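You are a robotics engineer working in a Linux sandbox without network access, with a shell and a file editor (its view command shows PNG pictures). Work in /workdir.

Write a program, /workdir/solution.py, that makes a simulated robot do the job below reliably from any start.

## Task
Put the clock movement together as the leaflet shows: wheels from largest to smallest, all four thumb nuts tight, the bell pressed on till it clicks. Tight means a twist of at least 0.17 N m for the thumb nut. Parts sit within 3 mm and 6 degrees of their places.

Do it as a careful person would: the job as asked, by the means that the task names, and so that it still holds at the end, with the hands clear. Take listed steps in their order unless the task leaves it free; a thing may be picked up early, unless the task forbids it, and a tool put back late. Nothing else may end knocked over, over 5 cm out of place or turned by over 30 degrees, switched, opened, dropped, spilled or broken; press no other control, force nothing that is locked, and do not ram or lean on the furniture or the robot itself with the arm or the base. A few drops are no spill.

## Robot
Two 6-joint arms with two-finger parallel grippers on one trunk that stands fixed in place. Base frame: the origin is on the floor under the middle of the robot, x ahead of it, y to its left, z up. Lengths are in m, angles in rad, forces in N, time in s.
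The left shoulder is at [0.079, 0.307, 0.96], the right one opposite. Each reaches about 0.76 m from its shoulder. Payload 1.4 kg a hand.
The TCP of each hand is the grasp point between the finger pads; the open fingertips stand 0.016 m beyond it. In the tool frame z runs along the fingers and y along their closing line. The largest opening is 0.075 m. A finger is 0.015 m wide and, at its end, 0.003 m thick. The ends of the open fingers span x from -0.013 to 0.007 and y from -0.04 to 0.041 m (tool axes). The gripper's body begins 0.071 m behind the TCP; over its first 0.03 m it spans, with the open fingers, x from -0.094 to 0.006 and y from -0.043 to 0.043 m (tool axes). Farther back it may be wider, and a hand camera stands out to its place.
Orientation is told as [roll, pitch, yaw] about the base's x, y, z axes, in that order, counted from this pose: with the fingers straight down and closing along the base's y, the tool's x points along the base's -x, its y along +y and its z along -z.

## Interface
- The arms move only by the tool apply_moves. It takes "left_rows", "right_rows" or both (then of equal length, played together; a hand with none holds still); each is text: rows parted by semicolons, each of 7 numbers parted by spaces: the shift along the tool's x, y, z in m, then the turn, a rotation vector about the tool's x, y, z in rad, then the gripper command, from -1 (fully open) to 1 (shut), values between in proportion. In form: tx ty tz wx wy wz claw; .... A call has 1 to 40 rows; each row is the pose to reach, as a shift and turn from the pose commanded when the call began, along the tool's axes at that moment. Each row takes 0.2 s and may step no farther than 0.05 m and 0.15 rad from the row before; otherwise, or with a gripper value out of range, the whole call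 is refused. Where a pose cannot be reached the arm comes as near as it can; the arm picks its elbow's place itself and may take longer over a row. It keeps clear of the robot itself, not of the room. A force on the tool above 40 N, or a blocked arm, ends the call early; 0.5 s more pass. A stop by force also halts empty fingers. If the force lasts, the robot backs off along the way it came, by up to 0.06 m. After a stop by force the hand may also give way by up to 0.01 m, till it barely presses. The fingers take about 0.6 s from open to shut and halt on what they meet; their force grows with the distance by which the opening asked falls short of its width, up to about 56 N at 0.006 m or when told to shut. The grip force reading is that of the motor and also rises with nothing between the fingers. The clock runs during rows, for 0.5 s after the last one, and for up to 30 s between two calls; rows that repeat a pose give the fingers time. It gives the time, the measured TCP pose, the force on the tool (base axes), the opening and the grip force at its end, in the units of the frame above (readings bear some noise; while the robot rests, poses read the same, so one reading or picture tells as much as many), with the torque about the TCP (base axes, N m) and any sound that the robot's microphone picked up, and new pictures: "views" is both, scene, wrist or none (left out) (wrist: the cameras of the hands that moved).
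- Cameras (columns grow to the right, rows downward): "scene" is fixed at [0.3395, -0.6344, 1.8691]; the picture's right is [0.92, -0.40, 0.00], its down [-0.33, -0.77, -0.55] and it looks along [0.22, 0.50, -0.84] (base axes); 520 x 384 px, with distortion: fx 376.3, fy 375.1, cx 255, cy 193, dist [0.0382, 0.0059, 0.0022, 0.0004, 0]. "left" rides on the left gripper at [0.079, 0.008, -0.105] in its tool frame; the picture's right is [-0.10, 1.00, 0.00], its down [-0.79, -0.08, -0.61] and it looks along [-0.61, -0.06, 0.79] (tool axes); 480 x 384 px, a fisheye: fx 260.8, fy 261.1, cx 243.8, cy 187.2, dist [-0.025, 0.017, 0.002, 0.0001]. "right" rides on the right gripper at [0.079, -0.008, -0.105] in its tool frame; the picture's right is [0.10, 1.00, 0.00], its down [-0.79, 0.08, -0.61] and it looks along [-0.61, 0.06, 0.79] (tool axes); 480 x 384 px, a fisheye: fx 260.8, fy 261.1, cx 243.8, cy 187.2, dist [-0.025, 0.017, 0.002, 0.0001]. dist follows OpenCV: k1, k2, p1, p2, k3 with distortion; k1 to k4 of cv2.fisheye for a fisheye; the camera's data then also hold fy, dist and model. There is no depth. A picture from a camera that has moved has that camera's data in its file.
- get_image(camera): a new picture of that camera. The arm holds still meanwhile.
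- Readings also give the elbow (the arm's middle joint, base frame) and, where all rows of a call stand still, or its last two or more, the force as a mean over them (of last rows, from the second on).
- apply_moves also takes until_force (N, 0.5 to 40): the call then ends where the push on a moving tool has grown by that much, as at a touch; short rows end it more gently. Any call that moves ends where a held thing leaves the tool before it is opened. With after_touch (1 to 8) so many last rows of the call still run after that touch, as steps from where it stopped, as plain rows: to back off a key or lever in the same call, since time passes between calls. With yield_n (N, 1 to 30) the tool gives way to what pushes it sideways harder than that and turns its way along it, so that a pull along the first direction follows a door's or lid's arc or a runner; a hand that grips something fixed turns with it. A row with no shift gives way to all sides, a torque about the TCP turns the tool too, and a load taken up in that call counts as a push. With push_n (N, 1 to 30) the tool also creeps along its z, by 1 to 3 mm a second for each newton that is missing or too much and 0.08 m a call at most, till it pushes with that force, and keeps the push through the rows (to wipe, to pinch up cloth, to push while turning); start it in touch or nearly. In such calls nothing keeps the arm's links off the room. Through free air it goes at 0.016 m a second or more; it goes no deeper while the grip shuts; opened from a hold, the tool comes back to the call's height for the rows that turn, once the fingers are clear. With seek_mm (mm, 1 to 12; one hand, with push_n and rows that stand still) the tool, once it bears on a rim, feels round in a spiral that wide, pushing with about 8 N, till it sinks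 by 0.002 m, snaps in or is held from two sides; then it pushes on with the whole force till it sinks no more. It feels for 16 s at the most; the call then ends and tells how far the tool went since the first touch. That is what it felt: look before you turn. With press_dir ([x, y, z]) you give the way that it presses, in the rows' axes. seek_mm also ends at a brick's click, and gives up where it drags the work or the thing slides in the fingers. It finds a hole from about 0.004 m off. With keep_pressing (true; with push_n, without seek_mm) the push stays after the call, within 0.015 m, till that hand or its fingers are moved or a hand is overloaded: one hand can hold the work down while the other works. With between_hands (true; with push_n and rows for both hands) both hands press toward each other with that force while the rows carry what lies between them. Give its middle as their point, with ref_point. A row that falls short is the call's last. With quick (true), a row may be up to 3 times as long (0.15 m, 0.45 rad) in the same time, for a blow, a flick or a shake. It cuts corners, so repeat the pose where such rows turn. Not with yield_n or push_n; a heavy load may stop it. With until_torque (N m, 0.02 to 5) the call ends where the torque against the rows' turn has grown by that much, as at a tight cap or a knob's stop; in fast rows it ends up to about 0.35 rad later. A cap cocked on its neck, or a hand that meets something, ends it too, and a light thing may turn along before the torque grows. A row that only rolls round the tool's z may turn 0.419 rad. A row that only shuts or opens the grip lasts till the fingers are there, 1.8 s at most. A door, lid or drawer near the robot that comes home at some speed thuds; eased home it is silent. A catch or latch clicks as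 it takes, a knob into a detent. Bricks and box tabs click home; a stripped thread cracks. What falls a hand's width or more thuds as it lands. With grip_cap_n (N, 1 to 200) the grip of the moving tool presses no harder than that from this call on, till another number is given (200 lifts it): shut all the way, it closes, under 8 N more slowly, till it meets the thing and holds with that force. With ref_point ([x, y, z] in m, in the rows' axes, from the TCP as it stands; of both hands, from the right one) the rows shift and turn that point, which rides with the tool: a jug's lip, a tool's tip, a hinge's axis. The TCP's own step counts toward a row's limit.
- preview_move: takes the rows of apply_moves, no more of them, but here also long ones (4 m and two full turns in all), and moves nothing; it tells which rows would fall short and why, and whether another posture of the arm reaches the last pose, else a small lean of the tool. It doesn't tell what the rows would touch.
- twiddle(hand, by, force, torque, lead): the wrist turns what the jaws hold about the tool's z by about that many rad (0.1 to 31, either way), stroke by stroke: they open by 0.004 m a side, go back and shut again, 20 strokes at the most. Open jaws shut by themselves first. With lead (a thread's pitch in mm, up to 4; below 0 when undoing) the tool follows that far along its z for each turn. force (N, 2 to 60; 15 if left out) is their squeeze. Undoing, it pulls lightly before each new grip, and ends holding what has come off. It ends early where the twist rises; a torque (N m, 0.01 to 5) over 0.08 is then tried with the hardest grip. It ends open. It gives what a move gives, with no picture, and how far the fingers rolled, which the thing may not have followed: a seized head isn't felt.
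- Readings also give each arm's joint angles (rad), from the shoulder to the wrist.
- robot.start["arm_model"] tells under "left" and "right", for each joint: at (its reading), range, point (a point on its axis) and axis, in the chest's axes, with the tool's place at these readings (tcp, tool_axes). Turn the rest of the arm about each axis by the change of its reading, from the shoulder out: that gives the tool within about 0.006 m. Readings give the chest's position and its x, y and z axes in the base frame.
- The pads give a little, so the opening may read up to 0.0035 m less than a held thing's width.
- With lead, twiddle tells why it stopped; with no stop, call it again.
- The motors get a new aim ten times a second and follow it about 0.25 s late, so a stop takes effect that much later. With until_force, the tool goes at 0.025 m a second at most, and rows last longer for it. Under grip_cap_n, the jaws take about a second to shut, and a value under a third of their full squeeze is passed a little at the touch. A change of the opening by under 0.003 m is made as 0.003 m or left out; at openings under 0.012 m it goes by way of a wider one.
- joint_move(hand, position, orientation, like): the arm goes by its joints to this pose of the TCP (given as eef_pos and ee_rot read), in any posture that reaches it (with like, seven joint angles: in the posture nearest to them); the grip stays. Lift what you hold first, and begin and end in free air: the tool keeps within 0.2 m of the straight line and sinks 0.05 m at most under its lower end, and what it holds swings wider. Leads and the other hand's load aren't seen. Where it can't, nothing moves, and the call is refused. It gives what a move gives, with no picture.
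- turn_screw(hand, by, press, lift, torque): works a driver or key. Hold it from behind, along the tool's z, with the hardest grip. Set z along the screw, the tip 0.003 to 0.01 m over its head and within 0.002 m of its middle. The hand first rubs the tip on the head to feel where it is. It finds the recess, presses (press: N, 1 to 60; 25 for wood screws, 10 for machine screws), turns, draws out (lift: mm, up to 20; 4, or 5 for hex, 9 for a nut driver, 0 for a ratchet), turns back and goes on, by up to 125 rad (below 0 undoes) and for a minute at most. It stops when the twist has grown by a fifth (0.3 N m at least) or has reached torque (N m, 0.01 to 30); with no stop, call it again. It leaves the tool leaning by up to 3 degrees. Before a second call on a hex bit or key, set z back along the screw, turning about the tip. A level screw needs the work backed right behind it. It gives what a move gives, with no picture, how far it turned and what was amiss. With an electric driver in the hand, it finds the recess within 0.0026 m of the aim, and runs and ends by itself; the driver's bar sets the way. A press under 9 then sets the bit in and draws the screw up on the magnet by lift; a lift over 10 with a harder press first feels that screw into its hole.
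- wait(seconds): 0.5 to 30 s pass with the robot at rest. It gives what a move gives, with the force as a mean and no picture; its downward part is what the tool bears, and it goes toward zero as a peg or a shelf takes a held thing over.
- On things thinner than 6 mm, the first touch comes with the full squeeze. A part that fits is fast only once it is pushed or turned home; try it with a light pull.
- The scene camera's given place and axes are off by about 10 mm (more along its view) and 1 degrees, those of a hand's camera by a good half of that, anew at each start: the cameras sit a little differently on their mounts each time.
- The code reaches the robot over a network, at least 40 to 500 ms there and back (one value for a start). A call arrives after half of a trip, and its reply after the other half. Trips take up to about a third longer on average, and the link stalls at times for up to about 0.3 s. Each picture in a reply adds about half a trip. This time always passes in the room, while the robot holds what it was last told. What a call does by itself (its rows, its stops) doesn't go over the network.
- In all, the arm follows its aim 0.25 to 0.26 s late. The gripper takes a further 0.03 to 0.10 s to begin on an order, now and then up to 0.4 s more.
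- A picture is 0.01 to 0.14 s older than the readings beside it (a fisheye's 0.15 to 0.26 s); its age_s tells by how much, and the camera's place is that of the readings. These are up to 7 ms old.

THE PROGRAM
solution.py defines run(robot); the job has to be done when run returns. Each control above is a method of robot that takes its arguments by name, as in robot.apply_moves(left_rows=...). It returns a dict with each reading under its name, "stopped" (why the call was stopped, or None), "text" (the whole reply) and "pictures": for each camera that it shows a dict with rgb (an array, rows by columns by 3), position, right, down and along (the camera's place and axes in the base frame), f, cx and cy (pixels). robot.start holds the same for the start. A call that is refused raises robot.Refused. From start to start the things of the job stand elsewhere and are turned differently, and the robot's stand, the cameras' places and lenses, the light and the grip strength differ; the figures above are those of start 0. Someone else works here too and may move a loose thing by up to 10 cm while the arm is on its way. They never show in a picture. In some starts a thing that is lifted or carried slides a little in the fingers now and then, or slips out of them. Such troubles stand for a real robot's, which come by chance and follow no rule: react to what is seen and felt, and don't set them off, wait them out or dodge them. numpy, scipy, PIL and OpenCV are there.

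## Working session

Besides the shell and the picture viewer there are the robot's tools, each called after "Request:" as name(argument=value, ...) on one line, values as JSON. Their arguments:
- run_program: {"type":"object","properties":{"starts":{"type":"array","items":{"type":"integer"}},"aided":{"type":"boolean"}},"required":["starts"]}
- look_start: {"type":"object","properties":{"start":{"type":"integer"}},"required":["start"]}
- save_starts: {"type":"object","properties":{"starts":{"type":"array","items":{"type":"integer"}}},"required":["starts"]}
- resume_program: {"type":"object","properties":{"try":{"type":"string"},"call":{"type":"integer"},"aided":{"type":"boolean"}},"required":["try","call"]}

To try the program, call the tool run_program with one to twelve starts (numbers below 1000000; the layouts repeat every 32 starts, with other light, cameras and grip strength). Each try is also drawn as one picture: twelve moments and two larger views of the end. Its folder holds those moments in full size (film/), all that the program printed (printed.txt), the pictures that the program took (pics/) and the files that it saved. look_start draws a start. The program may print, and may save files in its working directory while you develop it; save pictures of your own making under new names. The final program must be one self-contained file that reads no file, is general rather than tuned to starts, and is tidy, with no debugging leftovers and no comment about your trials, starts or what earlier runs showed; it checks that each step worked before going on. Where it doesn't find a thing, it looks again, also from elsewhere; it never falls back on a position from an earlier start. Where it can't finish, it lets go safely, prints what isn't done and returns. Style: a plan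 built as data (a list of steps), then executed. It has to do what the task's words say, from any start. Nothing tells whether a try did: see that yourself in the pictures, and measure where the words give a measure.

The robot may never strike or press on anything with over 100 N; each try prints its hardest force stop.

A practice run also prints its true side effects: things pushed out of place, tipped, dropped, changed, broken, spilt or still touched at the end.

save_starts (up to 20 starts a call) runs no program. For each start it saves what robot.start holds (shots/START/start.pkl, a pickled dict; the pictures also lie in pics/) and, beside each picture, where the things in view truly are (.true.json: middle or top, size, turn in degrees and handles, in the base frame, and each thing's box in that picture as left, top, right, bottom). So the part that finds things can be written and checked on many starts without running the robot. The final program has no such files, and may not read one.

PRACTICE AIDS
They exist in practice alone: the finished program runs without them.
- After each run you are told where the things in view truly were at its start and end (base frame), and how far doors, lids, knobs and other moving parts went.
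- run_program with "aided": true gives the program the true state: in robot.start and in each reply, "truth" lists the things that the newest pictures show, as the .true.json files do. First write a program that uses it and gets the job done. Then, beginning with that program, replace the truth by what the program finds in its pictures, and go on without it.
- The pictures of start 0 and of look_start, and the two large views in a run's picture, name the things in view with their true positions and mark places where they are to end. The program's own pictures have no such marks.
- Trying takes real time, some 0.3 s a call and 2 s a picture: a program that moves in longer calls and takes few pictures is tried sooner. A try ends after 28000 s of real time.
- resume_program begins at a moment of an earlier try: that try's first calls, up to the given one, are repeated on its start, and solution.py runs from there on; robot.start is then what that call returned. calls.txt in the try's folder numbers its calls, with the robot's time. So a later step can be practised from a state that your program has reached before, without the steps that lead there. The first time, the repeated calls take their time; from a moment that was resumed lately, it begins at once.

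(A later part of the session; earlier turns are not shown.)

View /workdir/tmp/m.png

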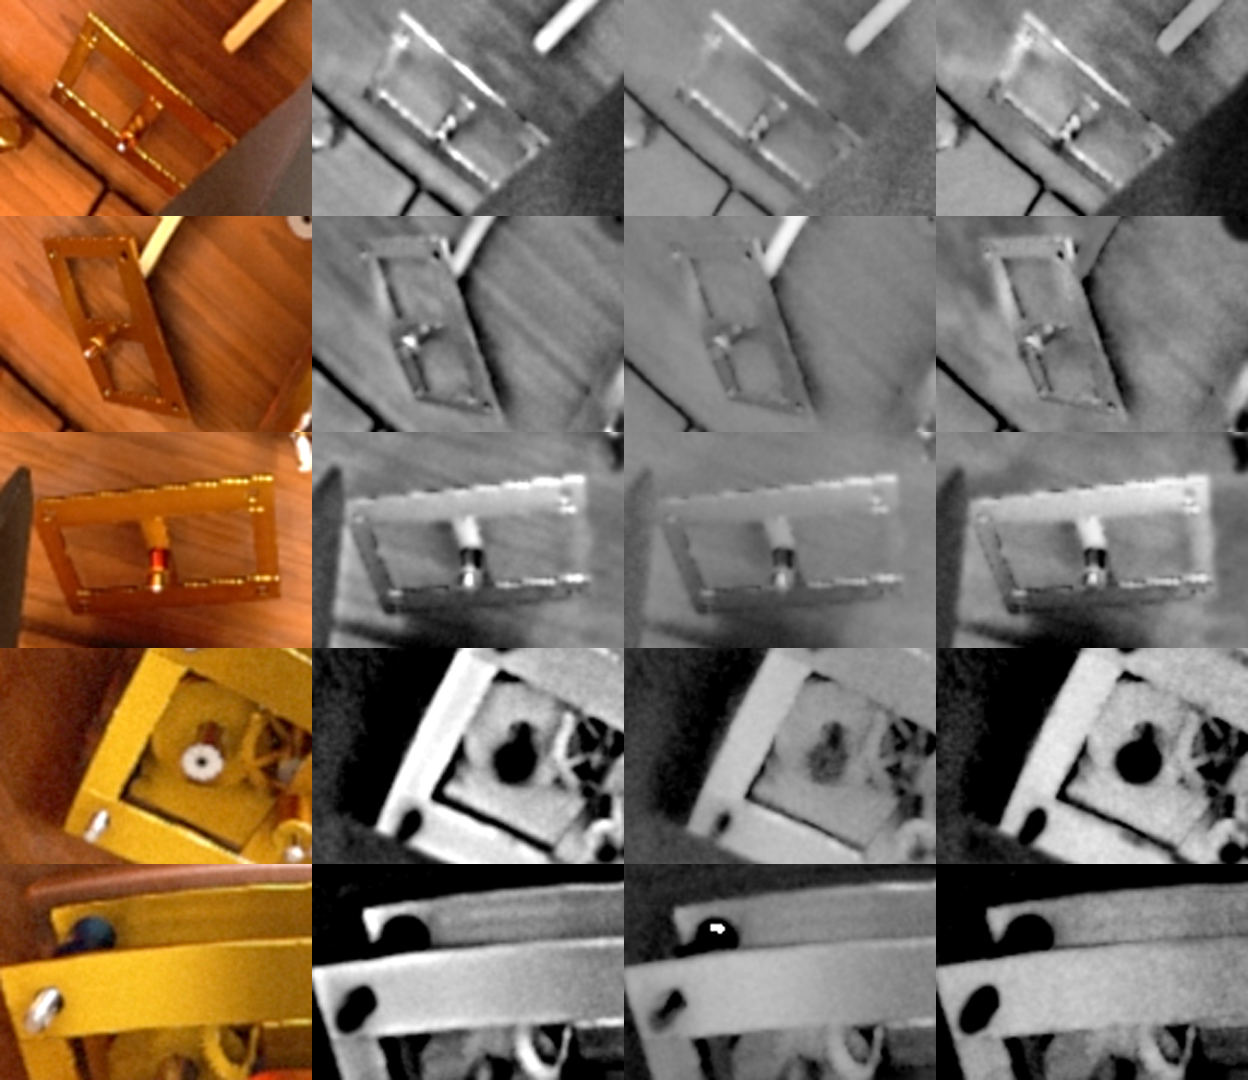

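```bash
cd /workdir; ls src dev; wc -l src/*; cat src/10_math* src/20_shapes*
```

```text
dev:
arm0.py
ba0.py
ba1.py
ba2.py
ba3.py
build.sh
cam.py
core.py
crop.py
data.py
e1.py
e2.py
e3.py
e4.py
e5.py
explib.py
f1.py
fit0.py
kin.py
kin0.py
lay.py
mk.sh
mont.py
par.sh
plot.py
s1.py
s10.py
s11.py
s12.py
s13.py
s14.py
s15.py
s16.py
s17.py
s18.py
s19.py
s2.py
s3.py
s4.py
s5.py
s6.py
s7.py
s8.py
s9.py
t1.py
t2.py
t3.py
t4.py
t5.py
t6.py
t7.py
t8.py
t9.py
u1.py
u2.py
u3.py
u4.py
u5.py
v1.py
viz.py
x1.py
x2.py
x3.py
x4.py
x5.py
x6.py
x7.py
x8.py
x9.py
xlib.py
xlog.py

src:
10_math.py
20_shapes.py
30_vision.py
40_belief.py
45_sight.py
50_arm.py
55_find.py
60_bench.py
  123 src/10_math.py
  222 src/20_shapes.py
  185 src/30_vision.py
  144 src/40_belief.py
   65 src/45_sight.py
  149 src/50_arm.py
  100 src/55_find.py
  132 src/60_bench.py
 1120 total
"""Puts the clock movement together.

The hand cameras fit outline models of the parts to their pictures. One Kalman filter holds the places of the parts
together with the errors of the arms' joint readings, so every move is aimed at what was last seen.
"""
import math
from dataclasses import dataclass, field
from functools import lru_cache

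import cv2
import numpy as np
from scipy.spatial.transform import Rotation

MM = 0.001
DEG = math.pi / 180
BENCH = 0.76
UP = np.array([0.0, 0.0, 1.0])


class Trouble(Exception):
    """A step did not work."""


# ---------------------------------------------------------------- poses (4 x 4 matrices)

def spin(vector):
    return cv2.Rodrigues(np.asarray(vector, float))[0]


def pose(place=(0, 0, 0), axes=None):
    out = np.eye(4)
    out[:3, 3] = place
    if axes is not None:
        out[:3, :3] = axes
    return out


def upright(x, y, z, yaw=0.0):
    return pose((x, y, z), spin(UP * yaw))


def inverse(a):
    return pose(-a[:3, :3].T @ a[:3, 3], a[:3, :3].T)


def nudged(a, step):
    """The pose after a shift and a turn along its own axes."""
    return a @ pose(step[:3], spin(step[3:]))


def step_between(a, b):
    turn = a[:3, :3].T @ b[:3, :3]
    sine = np.array([turn[2, 1] - turn[1, 2], turn[0, 2] - turn[2, 0], turn[1, 0] - turn[0, 1]]) / 2
    small = np.trace(turn) > 2.9999
    return np.r_[a[:3, :3].T @ (b[:3, 3] - a[:3, 3]), sine if small else Rotation.from_matrix(turn).as_rotvec()]


def shifted(a, by):
    return pose(a[:3, 3] + by, a[:3, :3])


def carried(a, points):
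    return points @ a[:3, :3].T + a[:3, 3]


def yaw_of(a):
    return math.atan2(a[1, 0], a[0, 0])


def wrapped(angle, period=2 * math.pi):
    return (angle + period / 2) % period - period / 2


def unit(vectors):
    return vectors / (np.linalg.norm(vectors, axis=-1, keepdims=True) + 1e-12)


def spread(flat, height, lean, yaw):
    """Standard deviations of a pose, given in mm and degrees."""
    return np.array([flat * MM, flat * MM, height * MM, lean * DEG, lean * DEG, yaw * DEG])


# ---------------------------------------------------------------- the arms' kinematics

DOWN = np.diag([-1.0, 1.0, -1.0])
SHOULDER = {'left': np.array([0.06, 0.3, 0.96]), 'right': np.array([0.06, -0.3, 0.96])}
JOINT_AXES = np.array([[0, 0, 1], [0, 1, 0], [0, 1, 0], [0, 1, 0], [1, 0, 0], [0, 0, 1]], float)
LINKS = np.array([[0.02, 0, 0], [0, 0, 0.264], [-0.06, 0, 0.245], [0, 0, 0.074], [0, 0, 0], [0.044, 0, 0.1663]])
JOINT_LOW = np.array([-2.58, -1.536, 0.035, -1.536, -1.536, -2.059])
JOINT_HIGH = np.array([2.58, 2.059, 3.054, 1.536, 1.536, 2.059])


def tool_pose(side, joints):
    place, axes = SHOULDER[side], np.eye(3)
    for angle, axis, link in zip(joints, JOINT_AXES, LINKS):
        axes = axes @ spin(axis * angle)
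        place = place + axes @ link
    return pose(place, axes)


def joints_for(side, tool):
    """The joint angles for a tool pose, and the length by which the arm could stretch farther."""
    axes = tool[:3, :3]
    wrist = tool[:3, 3] - axes @ LINKS[5] - SHOULDER[side]
    swing = math.atan2(wrist[1], wrist[0])
    local = spin(-UP * swing) @ axes
    pitch = math.atan2(local[0, 2], local[2, 2]) % (2 * math.pi)
    out = math.hypot(wrist[0], wrist[1]) - LINKS[0, 0] - LINKS[3, 2] * math.sin(pitch)
    rise = wrist[2] - LINKS[3, 2] * math.cos(pitch)
    upper, fore, span = LINKS[1, 2], math.hypot(LINKS[2, 0], LINKS[2, 2]), math.hypot(out, rise)
    bend = math.acos(min(1, max(-1, (span ** 2 - upper ** 2 - fore ** 2) / (2 * upper * fore))))
    shoulder = math.atan2(out, rise) - math.atan2(fore * math.sin(bend), upper + fore * math.cos(bend))
    elbow = bend + math.atan2(-LINKS[2, 0], LINKS[2, 2])
    joints = [swing, shoulder, elbow, pitch - shoulder - elbow, -math.asin(min(1, max(-1, local[1, 2]))),
              math.atan2(local[1, 0], local[1, 1])]
    return np.array(joints), upper + fore - span


def hand_pose(place, heading, tilt):
    """The tool at a place, its fingers closing level and leaning from straight down toward the heading."""
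    return pose(place, spin(UP * heading) @ spin((0, -tilt, 0)) @ DOWN)


# ---------------------------------------------------------------- shapes of the things (mm, from the middle of the foot)

# How the inside of an edge differs from its outside, as weights on the logarithms of red, green and blue.
DARK, SOOT, GREY, BLUE, BRASS, MIRROR, GREEN, COPPER, PALE, ANY = range(10)
TONES = np.array([[-.5, -.4, -.1], [-.9, 0, .25], [-.8, 0, .9], [0, -1, 1], [.2, .7, -.8], [.35, 1.15, -2], [-1, .7, .1],
                  [.4, -.4, -.6], [-.2, .4, .3]], np.float32)


@dataclass
class Edge:
    points: np.ndarray
    along: np.ndarray
    inward: np.ndarray
    tone: int
    weight: float = 1.0
    bulge: float = 0.0
    facing: int = 0
    drop: float = 0.0


@dataclass
class Solid:
    """An upright cylinder (depth None) or box."""
    radius: float
    low: float
    high: float
    at: tuple = (0, 0)
    depth: float = None

    def distance(self, points):
        x, y, z = np.moveaxis(points / MM, -1, 0)
        x, y = x - self.at[0], y - self.at[1]
        if self.depth is None:
            side = np.hypot(x, y) - self.radius
        else:
            side = np.maximum(abs(x) - self.radius, abs(y) - self.depth)
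        return np.maximum(side, np.maximum(self.low - z, z - self.high)) * MM

    def hides(self, eye, points):
        start, way = points / MM - [*self.at, 0], (eye - points) / MM + 1e-9
        ends = [((self.low - start[:, 2]) / way[:, 2], (self.high - start[:, 2]) / way[:, 2])]
        if self.depth is None:
            a, b = (way[:, :2] ** 2).sum(1), (way[:, :2] * start[:, :2]).sum(1)
            root = np.sqrt(np.maximum(0, b * b - a * ((start[:, :2] ** 2).sum(1) - self.radius ** 2)))
            ends.append(((-b - root) / a, (-b + root) / a))
        else:
            ends += [((-half - start[:, k]) / way[:, k], (half - start[:, k]) / way[:, k])
                     for k, half in enumerate((self.radius, self.depth))]
        enter, leave = np.min(ends, 1).max(0).clip(0), np.max(ends, 1).min(0).clip(None, 1)
        return (leave - enter) * np.linalg.norm(way, axis=1) > 1.0


class Drawers:
    """All that lies behind the plane x = 0, and upright ridges that cover the columns of knobs in front of it."""
    PITCH, KNOB_RADIUS, KNOB_LENGTH = 178, 16, 27

    def distance(self, points):
        x, y, _ = np.moveaxis(points / MM, -1, 0)
        return np.minimum(-x, np.maximum(abs(wrapped(y, self.PITCH)) - self.KNOB_RADIUS, -x - self.KNOB_LENGTH)) * MM

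    @staticmethod
    def hides(_, points):
        return np.zeros(len(points), bool)


def ring(radius, z, tone, at=(0, 0), weight=1.0, hollow=False, facing=0):
    """A level circle; with facing 1 only the half toward the eye counts, with -1 only the other."""
    count = int(np.clip(radius * 2.4, 8, 40))
    angles = np.arange(count) * 2 * math.pi / count
    out = np.c_[np.cos(angles), np.sin(angles), np.zeros(count)]
    return [Edge(out * radius + [*at, z], np.cross(UP, out) * 2 * math.pi * radius / count, out if hollow else -out, tone, weight,
                 facing=facing)]


def line(a, b, inward, tone, weight=1.0, bulge=0.0, pitch=6):
    a, b = np.array(a, float), np.array(b, float)
    count = max(1, round(np.linalg.norm(b - a) / pitch))
    points = a + (b - a) * ((np.arange(count) + 0.5) / count)[:, None]
    return [Edge(points, np.tile((b - a) / count, (count, 1)), np.tile(inward, (count, 1)), tone, weight, bulge)]


def oblong(half_x, half_y, z, tone, at=(0, 0), hollow=False, drop=0.0):
    """A level rectangle; where its side face shows, the outline lies lower by the drop."""
    corners = np.array([[1, 1, 0], [-1, 1, 0], [-1, -1, 0], [1, -1, 0]]) * [half_x, half_y, 0] + [*at, z]
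    sides = []
    for a, b in zip(corners, np.roll(corners, -1, 0)):
        way = unit(b - a)
        sides += line(a + 2 * way, b - 2 * way, np.cross(UP, way) * (-1 if hollow else 1), tone)
    return [Edge(*(np.vstack([getattr(side, name) for side in sides]) for name in ('points', 'along', 'inward')), tone, drop=drop)]


def rod(radius, low, high, tone, at=(0, 0), weight=1.0):
    """The two outlines of an upright cylinder; where they lie depends on the view."""
    left, right = (line((*at, low), (*at, high), np.array([side, 0, 0]), tone, pitch=4.5)[0] for side in (1, -1))
    return [Edge(*(np.vstack([getattr(left, name), getattr(right, name)]) for name in ('points', 'along', 'inward')),
                 tone, weight, radius)]


def ball(radius, z, tone, at=(0, 0), weight=1.0):
    """The outline of a ball: a circle that faces the eye."""
    edge = ring(radius, z, tone)[0]
    return [Edge(np.tile([*at, z], (len(edge.points), 1)), edge.along, edge.inward, tone, weight, -radius)]


class Shape:
    """A fit counts if the share of the edges is in view, within the range, and if it reaches the score it needs."""

    def __init__(self, edges, solids, round_=True, needs=0.47, share=0.25, range_=None):
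        self.edges, self.solids, self.round, self.needs, self.share = edges, solids, round_, needs, share
        self.range = range_ or (0.36 if round_ else 0.45)
        self.points, self.along = (np.vstack([getattr(edge, name) for edge in edges]) * MM for name in ('points', 'along'))
        self.inward = np.vstack([edge.inward for edge in edges]).astype(float)
        self.group = np.concatenate([[k] * len(edge.points) for k, edge in enumerate(edges)])
        self.tone, self.weight, self.bulge, self.facing, self.drop = (
            np.array([getattr(edge, name) for edge in edges])[self.group] for name in ('tone', 'weight', 'bulge', 'facing', 'drop'))

    def seen_from(self, eye):
        """Points on the edges, the ways along and inward from them, and which of them are hidden by the thing itself."""
        along, inward = self.along.copy(), self.inward.copy()
        view = unit(eye - self.points)
        side = unit(np.cross(UP, view))
        over = np.cross(view, side)
        curved, balls = self.bulge != 0, self.bulge < 0
        inward[curved] = (side * inward[:, :1] + over * inward[:, 1:2])[curved]
        along[balls] = (side * along[:, :1] + over * along[:, 1:2])[balls]
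        away = (inward * view).sum(1)
        points = self.points - (inward * abs(self.bulge)[:, None] + UP * (self.drop * (away < 0))[:, None]) * MM
        return points, along, inward, self.hides(eye, points) | (self.facing * away > 0)

    def hides(self, eye, points):
        return np.any([solid.hides(eye, points) for solid in self.solids] + [np.zeros(len(points), bool)], 0)

    def distance(self, points):
        return np.min([solid.distance(points) for solid in self.solids], 0)


PLATE_TOP, PIN_TOP, STUD_TOP = 31, 64.5, 87
WHEEL_HEIGHT, HUB_RADIUS, PILLAR_HEIGHT, NUT_HEIGHT, NUT_RADIUS = 40, 7.1, 42, 14, 12.6
FRONT_SHEET, POST_TOP, POST_RADIUS, POST_PIN_TOP, BELL_HEIGHT = 3, 23, 6.5, 33, 28
BAIZE, REST_HEIGHT = 8, 10
STUDS = [(60, 39), (-60, 39), (-60, -39), (60, -39)]
PINS = [(-35.9, -2), (-4.35, 10.6), (18.25, -9.7), (39.05, 6.5)]
WHEEL_PEGS = [(-28.1, 30.4), (-105.2, 30.4), (44.8, 30.4), (107.9, 30.4)]
PILLAR_PEGS = [(-85.1, -37.6), (-29.1, -37.6), (26.9, -37.6), (82.9, -37.6)]


def wheel(radius, z, tone, edges=(), solids=()):
    top = ring(HUB_RADIUS, WHEEL_HEIGHT, GREY) + ring(1.6, WHEEL_HEIGHT, DARK, weight=3)
    return Shape(top + ring(radius, z, tone) + list(edges),
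                 [Solid(HUB_RADIUS - 1.2, 0, WHEEL_HEIGHT - 0.2), Solid(radius - 1, z - 3, z - 0.3), *solids])


def label(y, z):
    """A drawer's label, on the plane x = 0."""
    edge, stand = oblong(10, 15, 0, PALE)[0], np.array([[0, 0, 1], [0, 1, 0], [1, 0, 0]])
    return Edge(edge.points @ stand + [0, y, z], edge.along @ stand, edge.inward @ stand, PALE)


FOOT = ring(6.4, 1.6, DARK, facing=1)
BACK_PLATE = Shape(
    oblong(72.3, 51.5, PLATE_TOP, BRASS)
    + [edge for at in STUDS for edge in rod(3.05, 75, 84, GREY, at, 1.5) + ring(3.05, 74.2, GREY, at, 0.7, facing=1)
       + ring(2.6, 87.7, GREY, at, 0.7, facing=-1) + rod(2.5, PLATE_TOP + 2, 72, ANY, at, 0.2)]
    + [edge for at in PINS for edge in ball(2.05, 65.1, GREY, at, 1.2)],
    [Solid(82, 0, 24, depth=60), Solid(71.8, 0, PLATE_TOP - 0.3, depth=51)]
    + [Solid(2.2, 0, STUD_TOP, at) for at in STUDS] + [Solid(1.2, 0, PIN_TOP - 2, at) for at in PINS], False)
FRONT_PLATE = Shape(
    oblong(72.6, 51.4, FRONT_SHEET, MIRROR, drop=FRONT_SHEET)
    + [edge for x in (-32.3, 32.3) for edge in oblong(24.7, 28.2, FRONT_SHEET, MIRROR, (x, 0), True, FRONT_SHEET)]
    + [edge for at in STUDS for edge in ring(2.9, FRONT_SHEET, DARK, at)]
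    + rod(POST_RADIUS, FRONT_SHEET + 2, POST_TOP - 1, ANY, weight=0.4) + ball(2.5, 32.5, GREY),
    [Solid(71.5, 0, FRONT_SHEET - 0.3, (0, y), 11) for y in (-39.7, 39.7)]
    + [Solid(6.5, 0, FRONT_SHEET - 0.3, (x, 0), 28) for x in (-65, 0, 65)]
    + [Solid(POST_RADIUS - 0.5, 0, POST_TOP), Solid(1.8, 0, POST_PIN_TOP - 3)], False)
TRAY = Shape(oblong(123.1, 54.7, BAIZE, GREEN), [Solid(130, 0, BAIZE - 0.3, depth=62)], False, 0.6)
REST = Shape([edge for x in (-35, 35) for edge in oblong(5, 56, REST_HEIGHT, PALE, (x, 0), drop=REST_HEIGHT)],
             [Solid(4.5, 0, REST_HEIGHT - 0.3, (x, 0), 56) for x in (-35, 35)] + [Solid(30, 0, 5, depth=6)], False)
CHEST = Shape([label(y, z) for y in np.arange(-2, 3) * Drawers.PITCH for z in (95, 209)], [Drawers()], False,
              share=0.12, range_=1.0)
WHEELS = [wheel(25.4, 4.6, BRASS, ring(21.7, 17.2, BRASS), [Solid(21.2, 0, 16.9)]),
          wheel(23, 20.1, BRASS, ring(15.6, 20.1, BRASS, hollow=True)),
          wheel(18.3, 23.1, BRASS, ring(12, 23.1, BRASS, hollow=True) + FOOT),
          wheel(13.2, 27.4, GREY, ring(8.7, 27.4, GREY, hollow=True, weight=0.5) + FOOT)]
PILLAR = Shape(ring(7.8, 42.3, BLUE, facing=-1) + ring(3.25, 41, DARK) + ring(7.6, 0.5, DARK, facing=1)
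               + rod(5.7, 10, 14, DARK) + rod(6.6, 19, 23, DARK) + rod(5.7, 28, 32, DARK),
               [Solid(5.3, 0, 40.5), Solid(7.2, 0, 3), Solid(7.2, 38, 40.5)])
NUT = Shape(ring(NUT_RADIUS, NUT_HEIGHT, GREY) + ring(2.6, NUT_HEIGHT, DARK, weight=2.5),
            [Solid(NUT_RADIUS - 0.5, 0, NUT_HEIGHT - 0.2)], needs=0.42, range_=0.42)
BELL = Shape(ring(21.8, 0.7, COPPER) + ring(7.5, 25.4, ANY, weight=0.5), [Solid(21, 1, 4), Solid(17, 0, 10), Solid(6, 0, BELL_HEIGHT - 3.5)],
             range_=0.42)

# A finger's outline in the tool frame, y counted from its pad: the back edge, the end, then the outer edge.
FINGER = np.array([[-62.5, 3, -50], [-9.1, -0.2, 12.4], [5.3, 0.15, 16], [5.4, 2.85, 16], [6.2, 7.5, -12.1], [6.3, 23.4, -50]])
FINGER_PARTS = [np.vstack([FINGER[1:5], [[-30, 1, -12], [6.2, 0, -12]]]),
                np.vstack([FINGER[[0, 4, 5]], [[-30, 1, -12], [6.2, 0, -12], [6.3, 2, -62], [6.3, 24, -62]]])]


@lru_cache
def hand_points(opening):
    """Points on the fingers, on the gripper's body and round the camera, in the tool frame."""
    finger = []
    for z in (16, 12, 8, 4, 0, -5, -10, -16, -23, -31, -40, -50, -60):
        rear, thick = np.interp(z, (-60, 12.4, 16), (-71, -9.1, 3)), np.interp(z, (-60, -50, -12, 16), (24, 23.4, 7.5, 2.9))
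        for part in np.linspace(0, 1, 3 + int((6 - rear) / 5)):
            finger += [(6 + (rear - 6) * part, y, z) for y in (0, thick + (3 - thick) * part)]
    finger = np.array(finger) + [0, opening / MM / 2, 0]
    body = [(x, y, z) for x in np.linspace(-94, 6, 8) for y in np.linspace(-43, 43, 7) for z in (-71, -115)]
    camera = [(79 + x, y, -105 + z) for x in (-22, 0, 22) for y in (-30, -10, 10, 30) for z in (-22, 0, 16)]
    return np.vstack([finger, finger * [1, -1, 1], body, camera]) * MM


def fingers(opening):
    edges = []
    for side in (1, -1):
        corners = (FINGER + [0, opening / MM / 2, 0]) * [1, side, 1]
        parts = [(0.25, 0.95, (1, side, -1)), (0.1, 0.9, (0, side, -1)), (0.1, 0.9, (-1, 0, -1)),
                 (0.05, 0.95, (0, -side, 0)), (0.05, 0.75, (0, -side, 0))]
        for a, b, (first, last, inward) in zip(corners, corners[1:], parts):
            edges += line(a + (b - a) * first, a + (b - a) * last, unit(np.array(inward, float)), SOOT, pitch=4)
    return Shape(edges, [], False)
```

```bash
cd /workdir; cat src/30_vision* src/40_belief*
```

```text
# ---------------------------------------------------------------- fitting shapes to pictures

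@dataclass
class Fit:
    """Where a shape lies in a camera's frame, and what its edges alone tell about a further step from there."""
    pose: np.ndarray
    information: np.ndarray
    pull: np.ndarray
    score: float
    shown: float
    detail: dict = field(default_factory=dict)
    good: bool = False


class Picture:
    EDGE = 0.03

    def __init__(self, data):
        self.focal, self.centre = np.array([data['f'], data['fy']]), np.array([data['cx'], data['cy']])
        self.bend = np.array(data['dist'])
        self.rgb = np.asarray(data['rgb'], np.float32)
        self.size = np.array(self.rgb.shape[1::-1])
        level = np.median(self.rgb[10:160].mean(2))
        self.colours = np.log(cv2.GaussianBlur(self.rgb, (0, 0), 0.6) + 0.2 * level + 3)
        self.blind = np.zeros(self.rgb.shape[:2], np.uint8)
        self.slopes = {}

    def pixels(self, points):
        radius = np.hypot(points[..., 0], points[..., 1]) + 1e-12
        angle = np.arctan2(radius, points[..., 2])
        scale = angle * np.polyval([*self.bend[::-1], 1], angle * angle) / radius
        return points[..., :2] * scale[..., None] * self.focal + self.centre

    def cover(self, points):
        """Marks the hull of these points as hidden."""
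        hull = cv2.convexHull(self.pixels(points).clip(-2000, 2000).round().astype(np.int32))
        cv2.fillConvexPoly(self.blind, hull, 1)
        cv2.polylines(self.blind, [hull], True, 1, 4)

    def shows(self, pixels):
        inside = ((pixels > 3) & (pixels < self.size - 4)).all(-1)
        at = (pixels * inside[..., None]).round().astype(int)
        return inside & (self.blind[at[..., 1], at[..., 0]] == 0)

    def slope(self, blur):
        """The gradient of the colours, by rows, columns, direction and colour."""
        if blur not in self.slopes:
            soft = cv2.GaussianBlur(self.colours, (0, 0), blur)
            self.slopes[blur] = np.stack([cv2.Sobel(soft, cv2.CV_32F, *order) for order in ((1, 0), (0, 1))], 2) * (blur + 1) / 16
        return self.slopes[blur]

    @staticmethod
    def toned(rise, tones):
        signed = (rise * TONES[np.minimum(tones, ANY - 1)]).sum(-1)
        return np.where(tones == ANY, np.linalg.norm(rise, axis=-1) * 0.5, signed)

    def trace(self, shape, at, screens):
        """The shape's edges in the picture: where they are, how they run and how a step of the shape moves them."""
        eye = inverse(at)[:3, 3]
        points, along, inward, hidden = shape.seen_from(eye)
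        seen = carried(at, points)
        for other, place in screens:
            local = inverse(place)
            hidden |= other.hides(local[:3, 3], carried(local, seen))
        pixels = self.pixels(seen)
        moves = np.stack([(self.pixels(seen + 1e-5 * axis) - pixels) / 1e-5 for axis in at[:3, :3].T], -1)
        along = np.einsum('nij,nj->ni', moves, along)
        normal = unit(along[:, ::-1] * [1, -1])
        normal *= np.sign(np.einsum('ni,nij,nj->n', normal, moves, inward))[:, None]
        moves = np.concatenate([moves, np.cross(points[:, None], moves)], -1)
        weight = shape.weight * (~hidden & self.shows(pixels)) * np.minimum(1, np.linalg.norm(along, axis=1) / 2 + 0.3)
        return pixels, along, normal, moves, weight

    def edges_near(self, pixels, along, normal, tones, reach):
        """For each point the way along its normal to the best edge of its tone, and that edge's strength."""
        ways = np.arange(-reach - 1.5, reach + 1.6, 0.5)
        grid = (pixels[:, None, None] + np.linspace(-0.4, 0.4, 5)[:, None, None] * along[:, None, None]
                + ways[:, None] * normal[:, None, None]).reshape(-1, len(ways), 2).astype(np.float32)
        values = cv2.remap(self.colours, grid, None, cv2.INTER_CUBIC, borderMode=cv2.BORDER_REPLICATE)
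        values = values.reshape(len(pixels), 5, len(ways), 3).mean(1)
        rise, ways = self.toned(values[:, 4:] - values[:, :-4], tones[:, None]) / 2, ways[2:-2]
        before, here, after = rise[:, :-2], rise[:, 1:-1], rise[:, 2:]
        worth = np.where((here >= before) & (here > after), here, 0).clip(0) * np.exp(-(ways[1:-1] / reach) ** 2)
        best = (np.arange(len(pixels)), worth.argmax(1))
        fine = (before[best] - after[best]) / np.minimum(before[best] - 2 * here[best] + after[best], -1e-6) / 4
        return ways[1:-1][best[1]] + fine.clip(-0.25, 0.25), np.where(worth[best] > 0, here[best], 0)

    def guesses(self, shape, at, covariance, screens):
        """The steps, among many that the covariance allows, after which the shape lies best on edges."""
        pixels, _, normal, moves, weight = self.trace(shape, at, screens)
        use = np.flatnonzero(weight > 0)
        if len(use) < 6:
            return [np.zeros(6)]
        use = use[::max(1, len(use) // 70)]
        root = np.linalg.cholesky(covariance)
        across = np.einsum('ni,nij->nj', normal[use], moves[use]) @ root
        _, sizes, axes = np.linalg.svd(across / math.sqrt(len(use)), full_matrices=False)
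        if sizes[0] < 0.7:
            return [np.zeros(6)]
        blur = 1.0 if sizes[0] < 4 or shape.round else 2.0
        while True:
            ticks = [np.arange(-count, count + 1) * blur / size for size in sizes[:4] for count in [int(3 * size / blur)]]
            if np.prod([len(tick) for tick in ticks]) < 30000:
                break
            blur += 0.5
        tries = np.stack(np.meshgrid(*ticks), -1).reshape(-1, 4)
        tries = tries[(tries ** 2).sum(1) < 11]
        steps = tries @ axes[:4] @ root.T
        where = (pixels[use] + np.einsum('nij,kj->kni', moves[use], steps)).round().astype(int).clip(0, self.size - 1)
        rise = np.einsum('knic,ni->knc', self.slope(blur)[where[..., 1], where[..., 0]], normal[use].astype(np.float32))
        strength = self.toned(rise, shape.tone[use]).clip(0) * (self.blind[where[..., 1], where[..., 0]] == 0)
        scores = (strength / (strength + 1.5 * self.EDGE)) @ weight[use] / weight[use].sum() - 0.004 * (tries ** 2).sum(1)
        found = []
        while len(found) < 4 and scores.max() > (0.75 * found[0][0] if found else -1):
            best = scores.argmax()
            found.append((scores[best], steps[best]))
            scores[np.linalg.norm((tries - tries[best]) * sizes[:4], axis=1) < 2.5 * blur] = -2
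        return [step for _, step in found]

    def refine(self, shape, expected, covariance, step, screens, reaches):
        groups = np.eye(len(shape.edges))[shape.group]
        belief = np.diag(np.r_[np.zeros(6), np.full(len(shape.edges), 0.3 ** -2)])
        prior = np.linalg.inv(covariance)
        for reach in reaches:
            at = nudged(expected, step)
            pixels, along, normal, moves, weight = self.trace(shape, at, screens)
            way, strength = self.edges_near(pixels, along, normal, shape.tone, reach)
            sure = strength ** 2 / (strength ** 2 + self.EDGE ** 2)
            rows = np.hstack([np.einsum('ni,nij->nj', normal, moves), groups])
            miss = way
            for _ in range(3):
                trust = 2.5 * weight * sure / (1 + (miss / (reach / 3)) ** 2)
                information, pull = rows.T @ (rows * trust[:, None]) + belief, rows.T @ (trust * way)
                whole = information.copy()
                whole[:6, :6] += prior
                change = np.linalg.solve(whole, pull - np.r_[prior @ step, np.zeros(len(shape.edges))])
                miss = way - rows @ change
            step = step + change[:6]
        coupling = information[:6, 6:] @ np.linalg.inv(information[6:, 6:])
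        agrees = sure * np.exp(-(miss / 1.0) ** 2)
        return Fit(at, information[:6, :6] - coupling @ information[6:, :6], pull[:6] - coupling @ pull[6:],
                   (agrees @ weight) / (weight.sum() + 2), weight.sum() / shape.weight.sum(),
                   dict(pixels=pixels, normal=normal, moves=moves, weight=weight, way=way, trust=trust, agrees=agrees,
                        surprise=step @ prior @ step))

    def fit(self, shape, expected, covariance, screens=()):
        covariance = covariance + np.eye(6) * 1e-10
        reaches = (3, 2, 2) if shape.round else (6, 4, 3, 2, 2)
        fits = [self.refine(shape, expected, covariance, step, screens, reaches)
                for step in self.guesses(shape, expected, covariance, screens)]
        return max(fits, key=lambda fit: fit.score - 0.004 * fit.detail['surprise'])

    def level_edges(self, camera, grid, tone):
        """On a level grid of points: the way in which the tone rises, of length near 1 at an edge, and what is in view."""
        pixels = self.pixels(carried(inverse(camera), grid)).astype(np.float32)
        shown = self.shows(pixels).astype(np.float32)
        level = cv2.GaussianBlur(cv2.remap(self.colours, pixels, None, cv2.INTER_LINEAR) @ TONES[tone], (0, 0), 0.8)
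        rise = np.dstack(np.gradient(level))
        return np.dstack([rise / (np.linalg.norm(rise, axis=2, keepdims=True) + self.EDGE), np.ones_like(shown)]) * shown[..., None]

    def scan(self, camera, shape, middle, reach, count):
        """Upright poses round a middle at which the shape's level edges lie best on edges, each with its score."""
        pitch = (1.5 if shape.round else 3.5) * MM
        use = np.flatnonzero((shape.bulge == 0) & (shape.tone != ANY) & (shape.facing == 0))
        border, size = int(np.linalg.norm(shape.points[use, :2], axis=1).max() / pitch) + 2, int(reach / pitch)
        ticks = np.arange(-size - border, size + border + 1) * pitch
        grid = np.dstack([*np.meshgrid(ticks, ticks, indexing='ij'), np.zeros((len(ticks),) * 2)]) + middle
        kinds = list(zip(shape.points[use, 2], shape.tone[use]))
        edges = {(z, tone): self.level_edges(camera, grid + UP * z, tone).astype(np.float32) for z, tone in set(kinds)}
        yaws, scores = [0.0] if shape.round else np.arange(0, math.pi, 3 * pitch / (border * pitch) / 2), []
        for yaw in yaws:
            cells, inward = (shape.points[use] @ spin(UP * yaw).T / pitch).round().astype(int) + border, shape.inward[use] @ spin(UP * yaw).T
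            total = np.zeros((2 * size + 1, 2 * size + 1, 2), np.float32)
            for kind, (row, column, _), way, weight in zip(kinds, cells, inward, shape.weight[use]):
                total += cv2.transform(edges[kind][row:row + len(total), column:column + len(total)],
                                       weight * np.array([[way[0], way[1], 0], [0, 0, 1]]))
            scores.append(total[..., 0] / np.maximum(total[..., 1], 0.75 * shape.weight[use].sum()))
        best, turn, found = np.max(scores, 0), np.argmax(scores, 0), []
        for _ in range(count):
            row, column = np.unravel_index(best.argmax(), best.shape)
            found.append((best[row, column], upright(*grid[row + border, column + border], yaws[turn[row, column]])))
            cv2.circle(best, (int(column), int(row)), 6, -1, -1)
        return found


# ---------------------------------------------------------------- what is known, and how well

class Unknown:
    """A pose, or six joint offsets, that the filter estimates."""

    def __init__(self, value, slot):
        self.value, self.slot = value, slot

    def moved(self, start, step):
        self.value = start + step if start.ndim == 1 else nudged(start, step)


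class Filter:
    def __init__(self):
        self.unknowns, self.covariance = [], np.zeros((0, 0))

    def add(self, value, sigma):
        size = len(self.covariance)
        self.unknowns.append(Unknown(value, slice(size, size + 6)))
        self.covariance = np.pad(self.covariance, (0, 6))
        self.loosen(self.unknowns[-1], sigma)
        return self.unknowns[-1]

    def loosen(self, unknown, sigma):
        self.covariance[unknown.slot, unknown.slot] += np.diag(sigma ** 2) if sigma.ndim == 1 else sigma

    def reset(self, unknown, value, sigma):
        unknown.value = value
        self.covariance[unknown.slot] = self.covariance[:, unknown.slot] = 0
        self.loosen(unknown, sigma)

    def state(self):
        return [unknown.value for unknown in self.unknowns], self.covariance.copy()

    def restore(self, state):
        self.covariance = state[1].copy()
        for unknown, value in zip(self.unknowns, state[0]):
            unknown.value = value

    def linearise(self, predict, unknowns):
        expected, slopes = predict(), np.zeros((6, len(self.covariance)))
        for unknown in unknowns:
            value = unknown.value
            for k, step in enumerate(np.eye(6) * 1e-5):
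                unknown.moved(value, step)
                slopes[:, unknown.slot.start + k] = step_between(expected, predict()) / 1e-5
            unknown.value = value
        return expected, slopes

    def expect(self, predict, unknowns):
        expected, slopes = self.linearise(predict, unknowns)
        return expected, slopes @ self.covariance @ slopes.T

    def absorb(self, predict, unknowns, fit):
        starts, change = [unknown.value for unknown in self.unknowns], np.zeros(len(self.covariance))
        for _ in range(3):
            expected, slopes = self.linearise(predict, unknowns)
            shared = self.covariance @ slopes.T
            gain = shared @ np.linalg.inv(np.eye(6) + fit.information @ slopes @ shared)
            before, change = change, gain @ (fit.pull + fit.information @ (step_between(expected, fit.pose) + slopes @ change))
            for unknown, start in zip(self.unknowns, starts):
                unknown.moved(start, change[unknown.slot])
            if abs(change - before).max() < 0.005:
                break
        self.covariance -= gain @ fit.information @ shared.T
        self.covariance = (self.covariance + self.covariance.T) / 2


class Thing:
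    """A part; its place is counted from what bears it: another thing, an arm, or (None) the base frame."""

    def __init__(self, belief, name, shape):
        self.belief, self.name, self.shape = belief, name, shape
        self.local, self.bearer, self.known = belief.add(np.eye(4), np.zeros(6)), None, False

    def put(self, bearer, local, sigma):
        self.bearer, self.known = bearer, True
        self.belief.reset(self.local, local, sigma)

    @property
    def pose(self):
        return self.bearer.pose @ self.local.value if self.bearer else self.local.value

    @property
    def place(self):
        return self.pose[:3, 3]

    @property
    def unknowns(self):
        return [self.local] + (self.bearer.unknowns if self.bearer else [])


class Limb:
    """Where a tool and its camera truly are, given the joint readings."""
    PLAY = spread(0.9, 0.9, 0.25, 0.25)

    def __init__(self, belief, side, reply):
        self.belief, self.side = belief, side
        self.offsets = belief.add(np.zeros(6), np.array([0.7, 1.2, 1.4, 2.3, 1.8, 2.5]) * DEG)
        self.play = belief.add(np.eye(4), self.PLAY)
        self.read(reply)
        data = reply['pictures'][side]
        left, _, right = np.linalg.svd(np.array([data['right'], data['down'], data['along']]).T)
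        self.mount = belief.add(inverse(tool_pose(side, self.joints)) @ pose(data['position'], left @ right), spread(4, 9, 0.5, 0.5))

    def read(self, reply):
        axes = Rotation.from_euler('xyz', reply[self.side + '_ee_rot']).as_matrix() @ DOWN
        self.joints = joints_for(self.side, pose(reply[self.side + '_eef_pos'], axes))[0]
        self.reply, self.opening = reply, reply[self.side + '_opening']

    @property
    def pose(self):
        return tool_pose(self.side, self.joints + self.offsets.value) @ self.play.value

    @property
    def unknowns(self):
        return [self.offsets, self.play]

    @property
    def camera(self):
        return self.pose @ self.mount.value

    def fit_mount(self, data):
        """Finds the camera's place on the hand from the outline of the fingers."""
        question = (lambda: inverse(self.mount.value), [self.mount])
        fit = Picture(data).fit(fingers(self.opening), *self.belief.expect(*question))
        if fit.score > 0.55:
            self.belief.absorb(*question, fit)
        return fit.score > 0.55

    def picture(self, data):
        """A new picture, with the hand blanked out."""
        picture, to_camera = Picture(data), inverse(self.mount.value)
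        for side in (1, -1):
            for part in FINGER_PARTS:
                picture.cover(carried(to_camera, (part * MM + [0, self.opening / 2, 0]) * [1, side, 1]))
        picture.blind[295:] = 1
        return picture

    def question(self, thing):
        """The thing's pose in this camera, and the unknowns on which it depends."""
        return lambda: inverse(self.camera) @ thing.pose, list(dict.fromkeys([self.mount, *self.unknowns, *thing.unknowns]))
```

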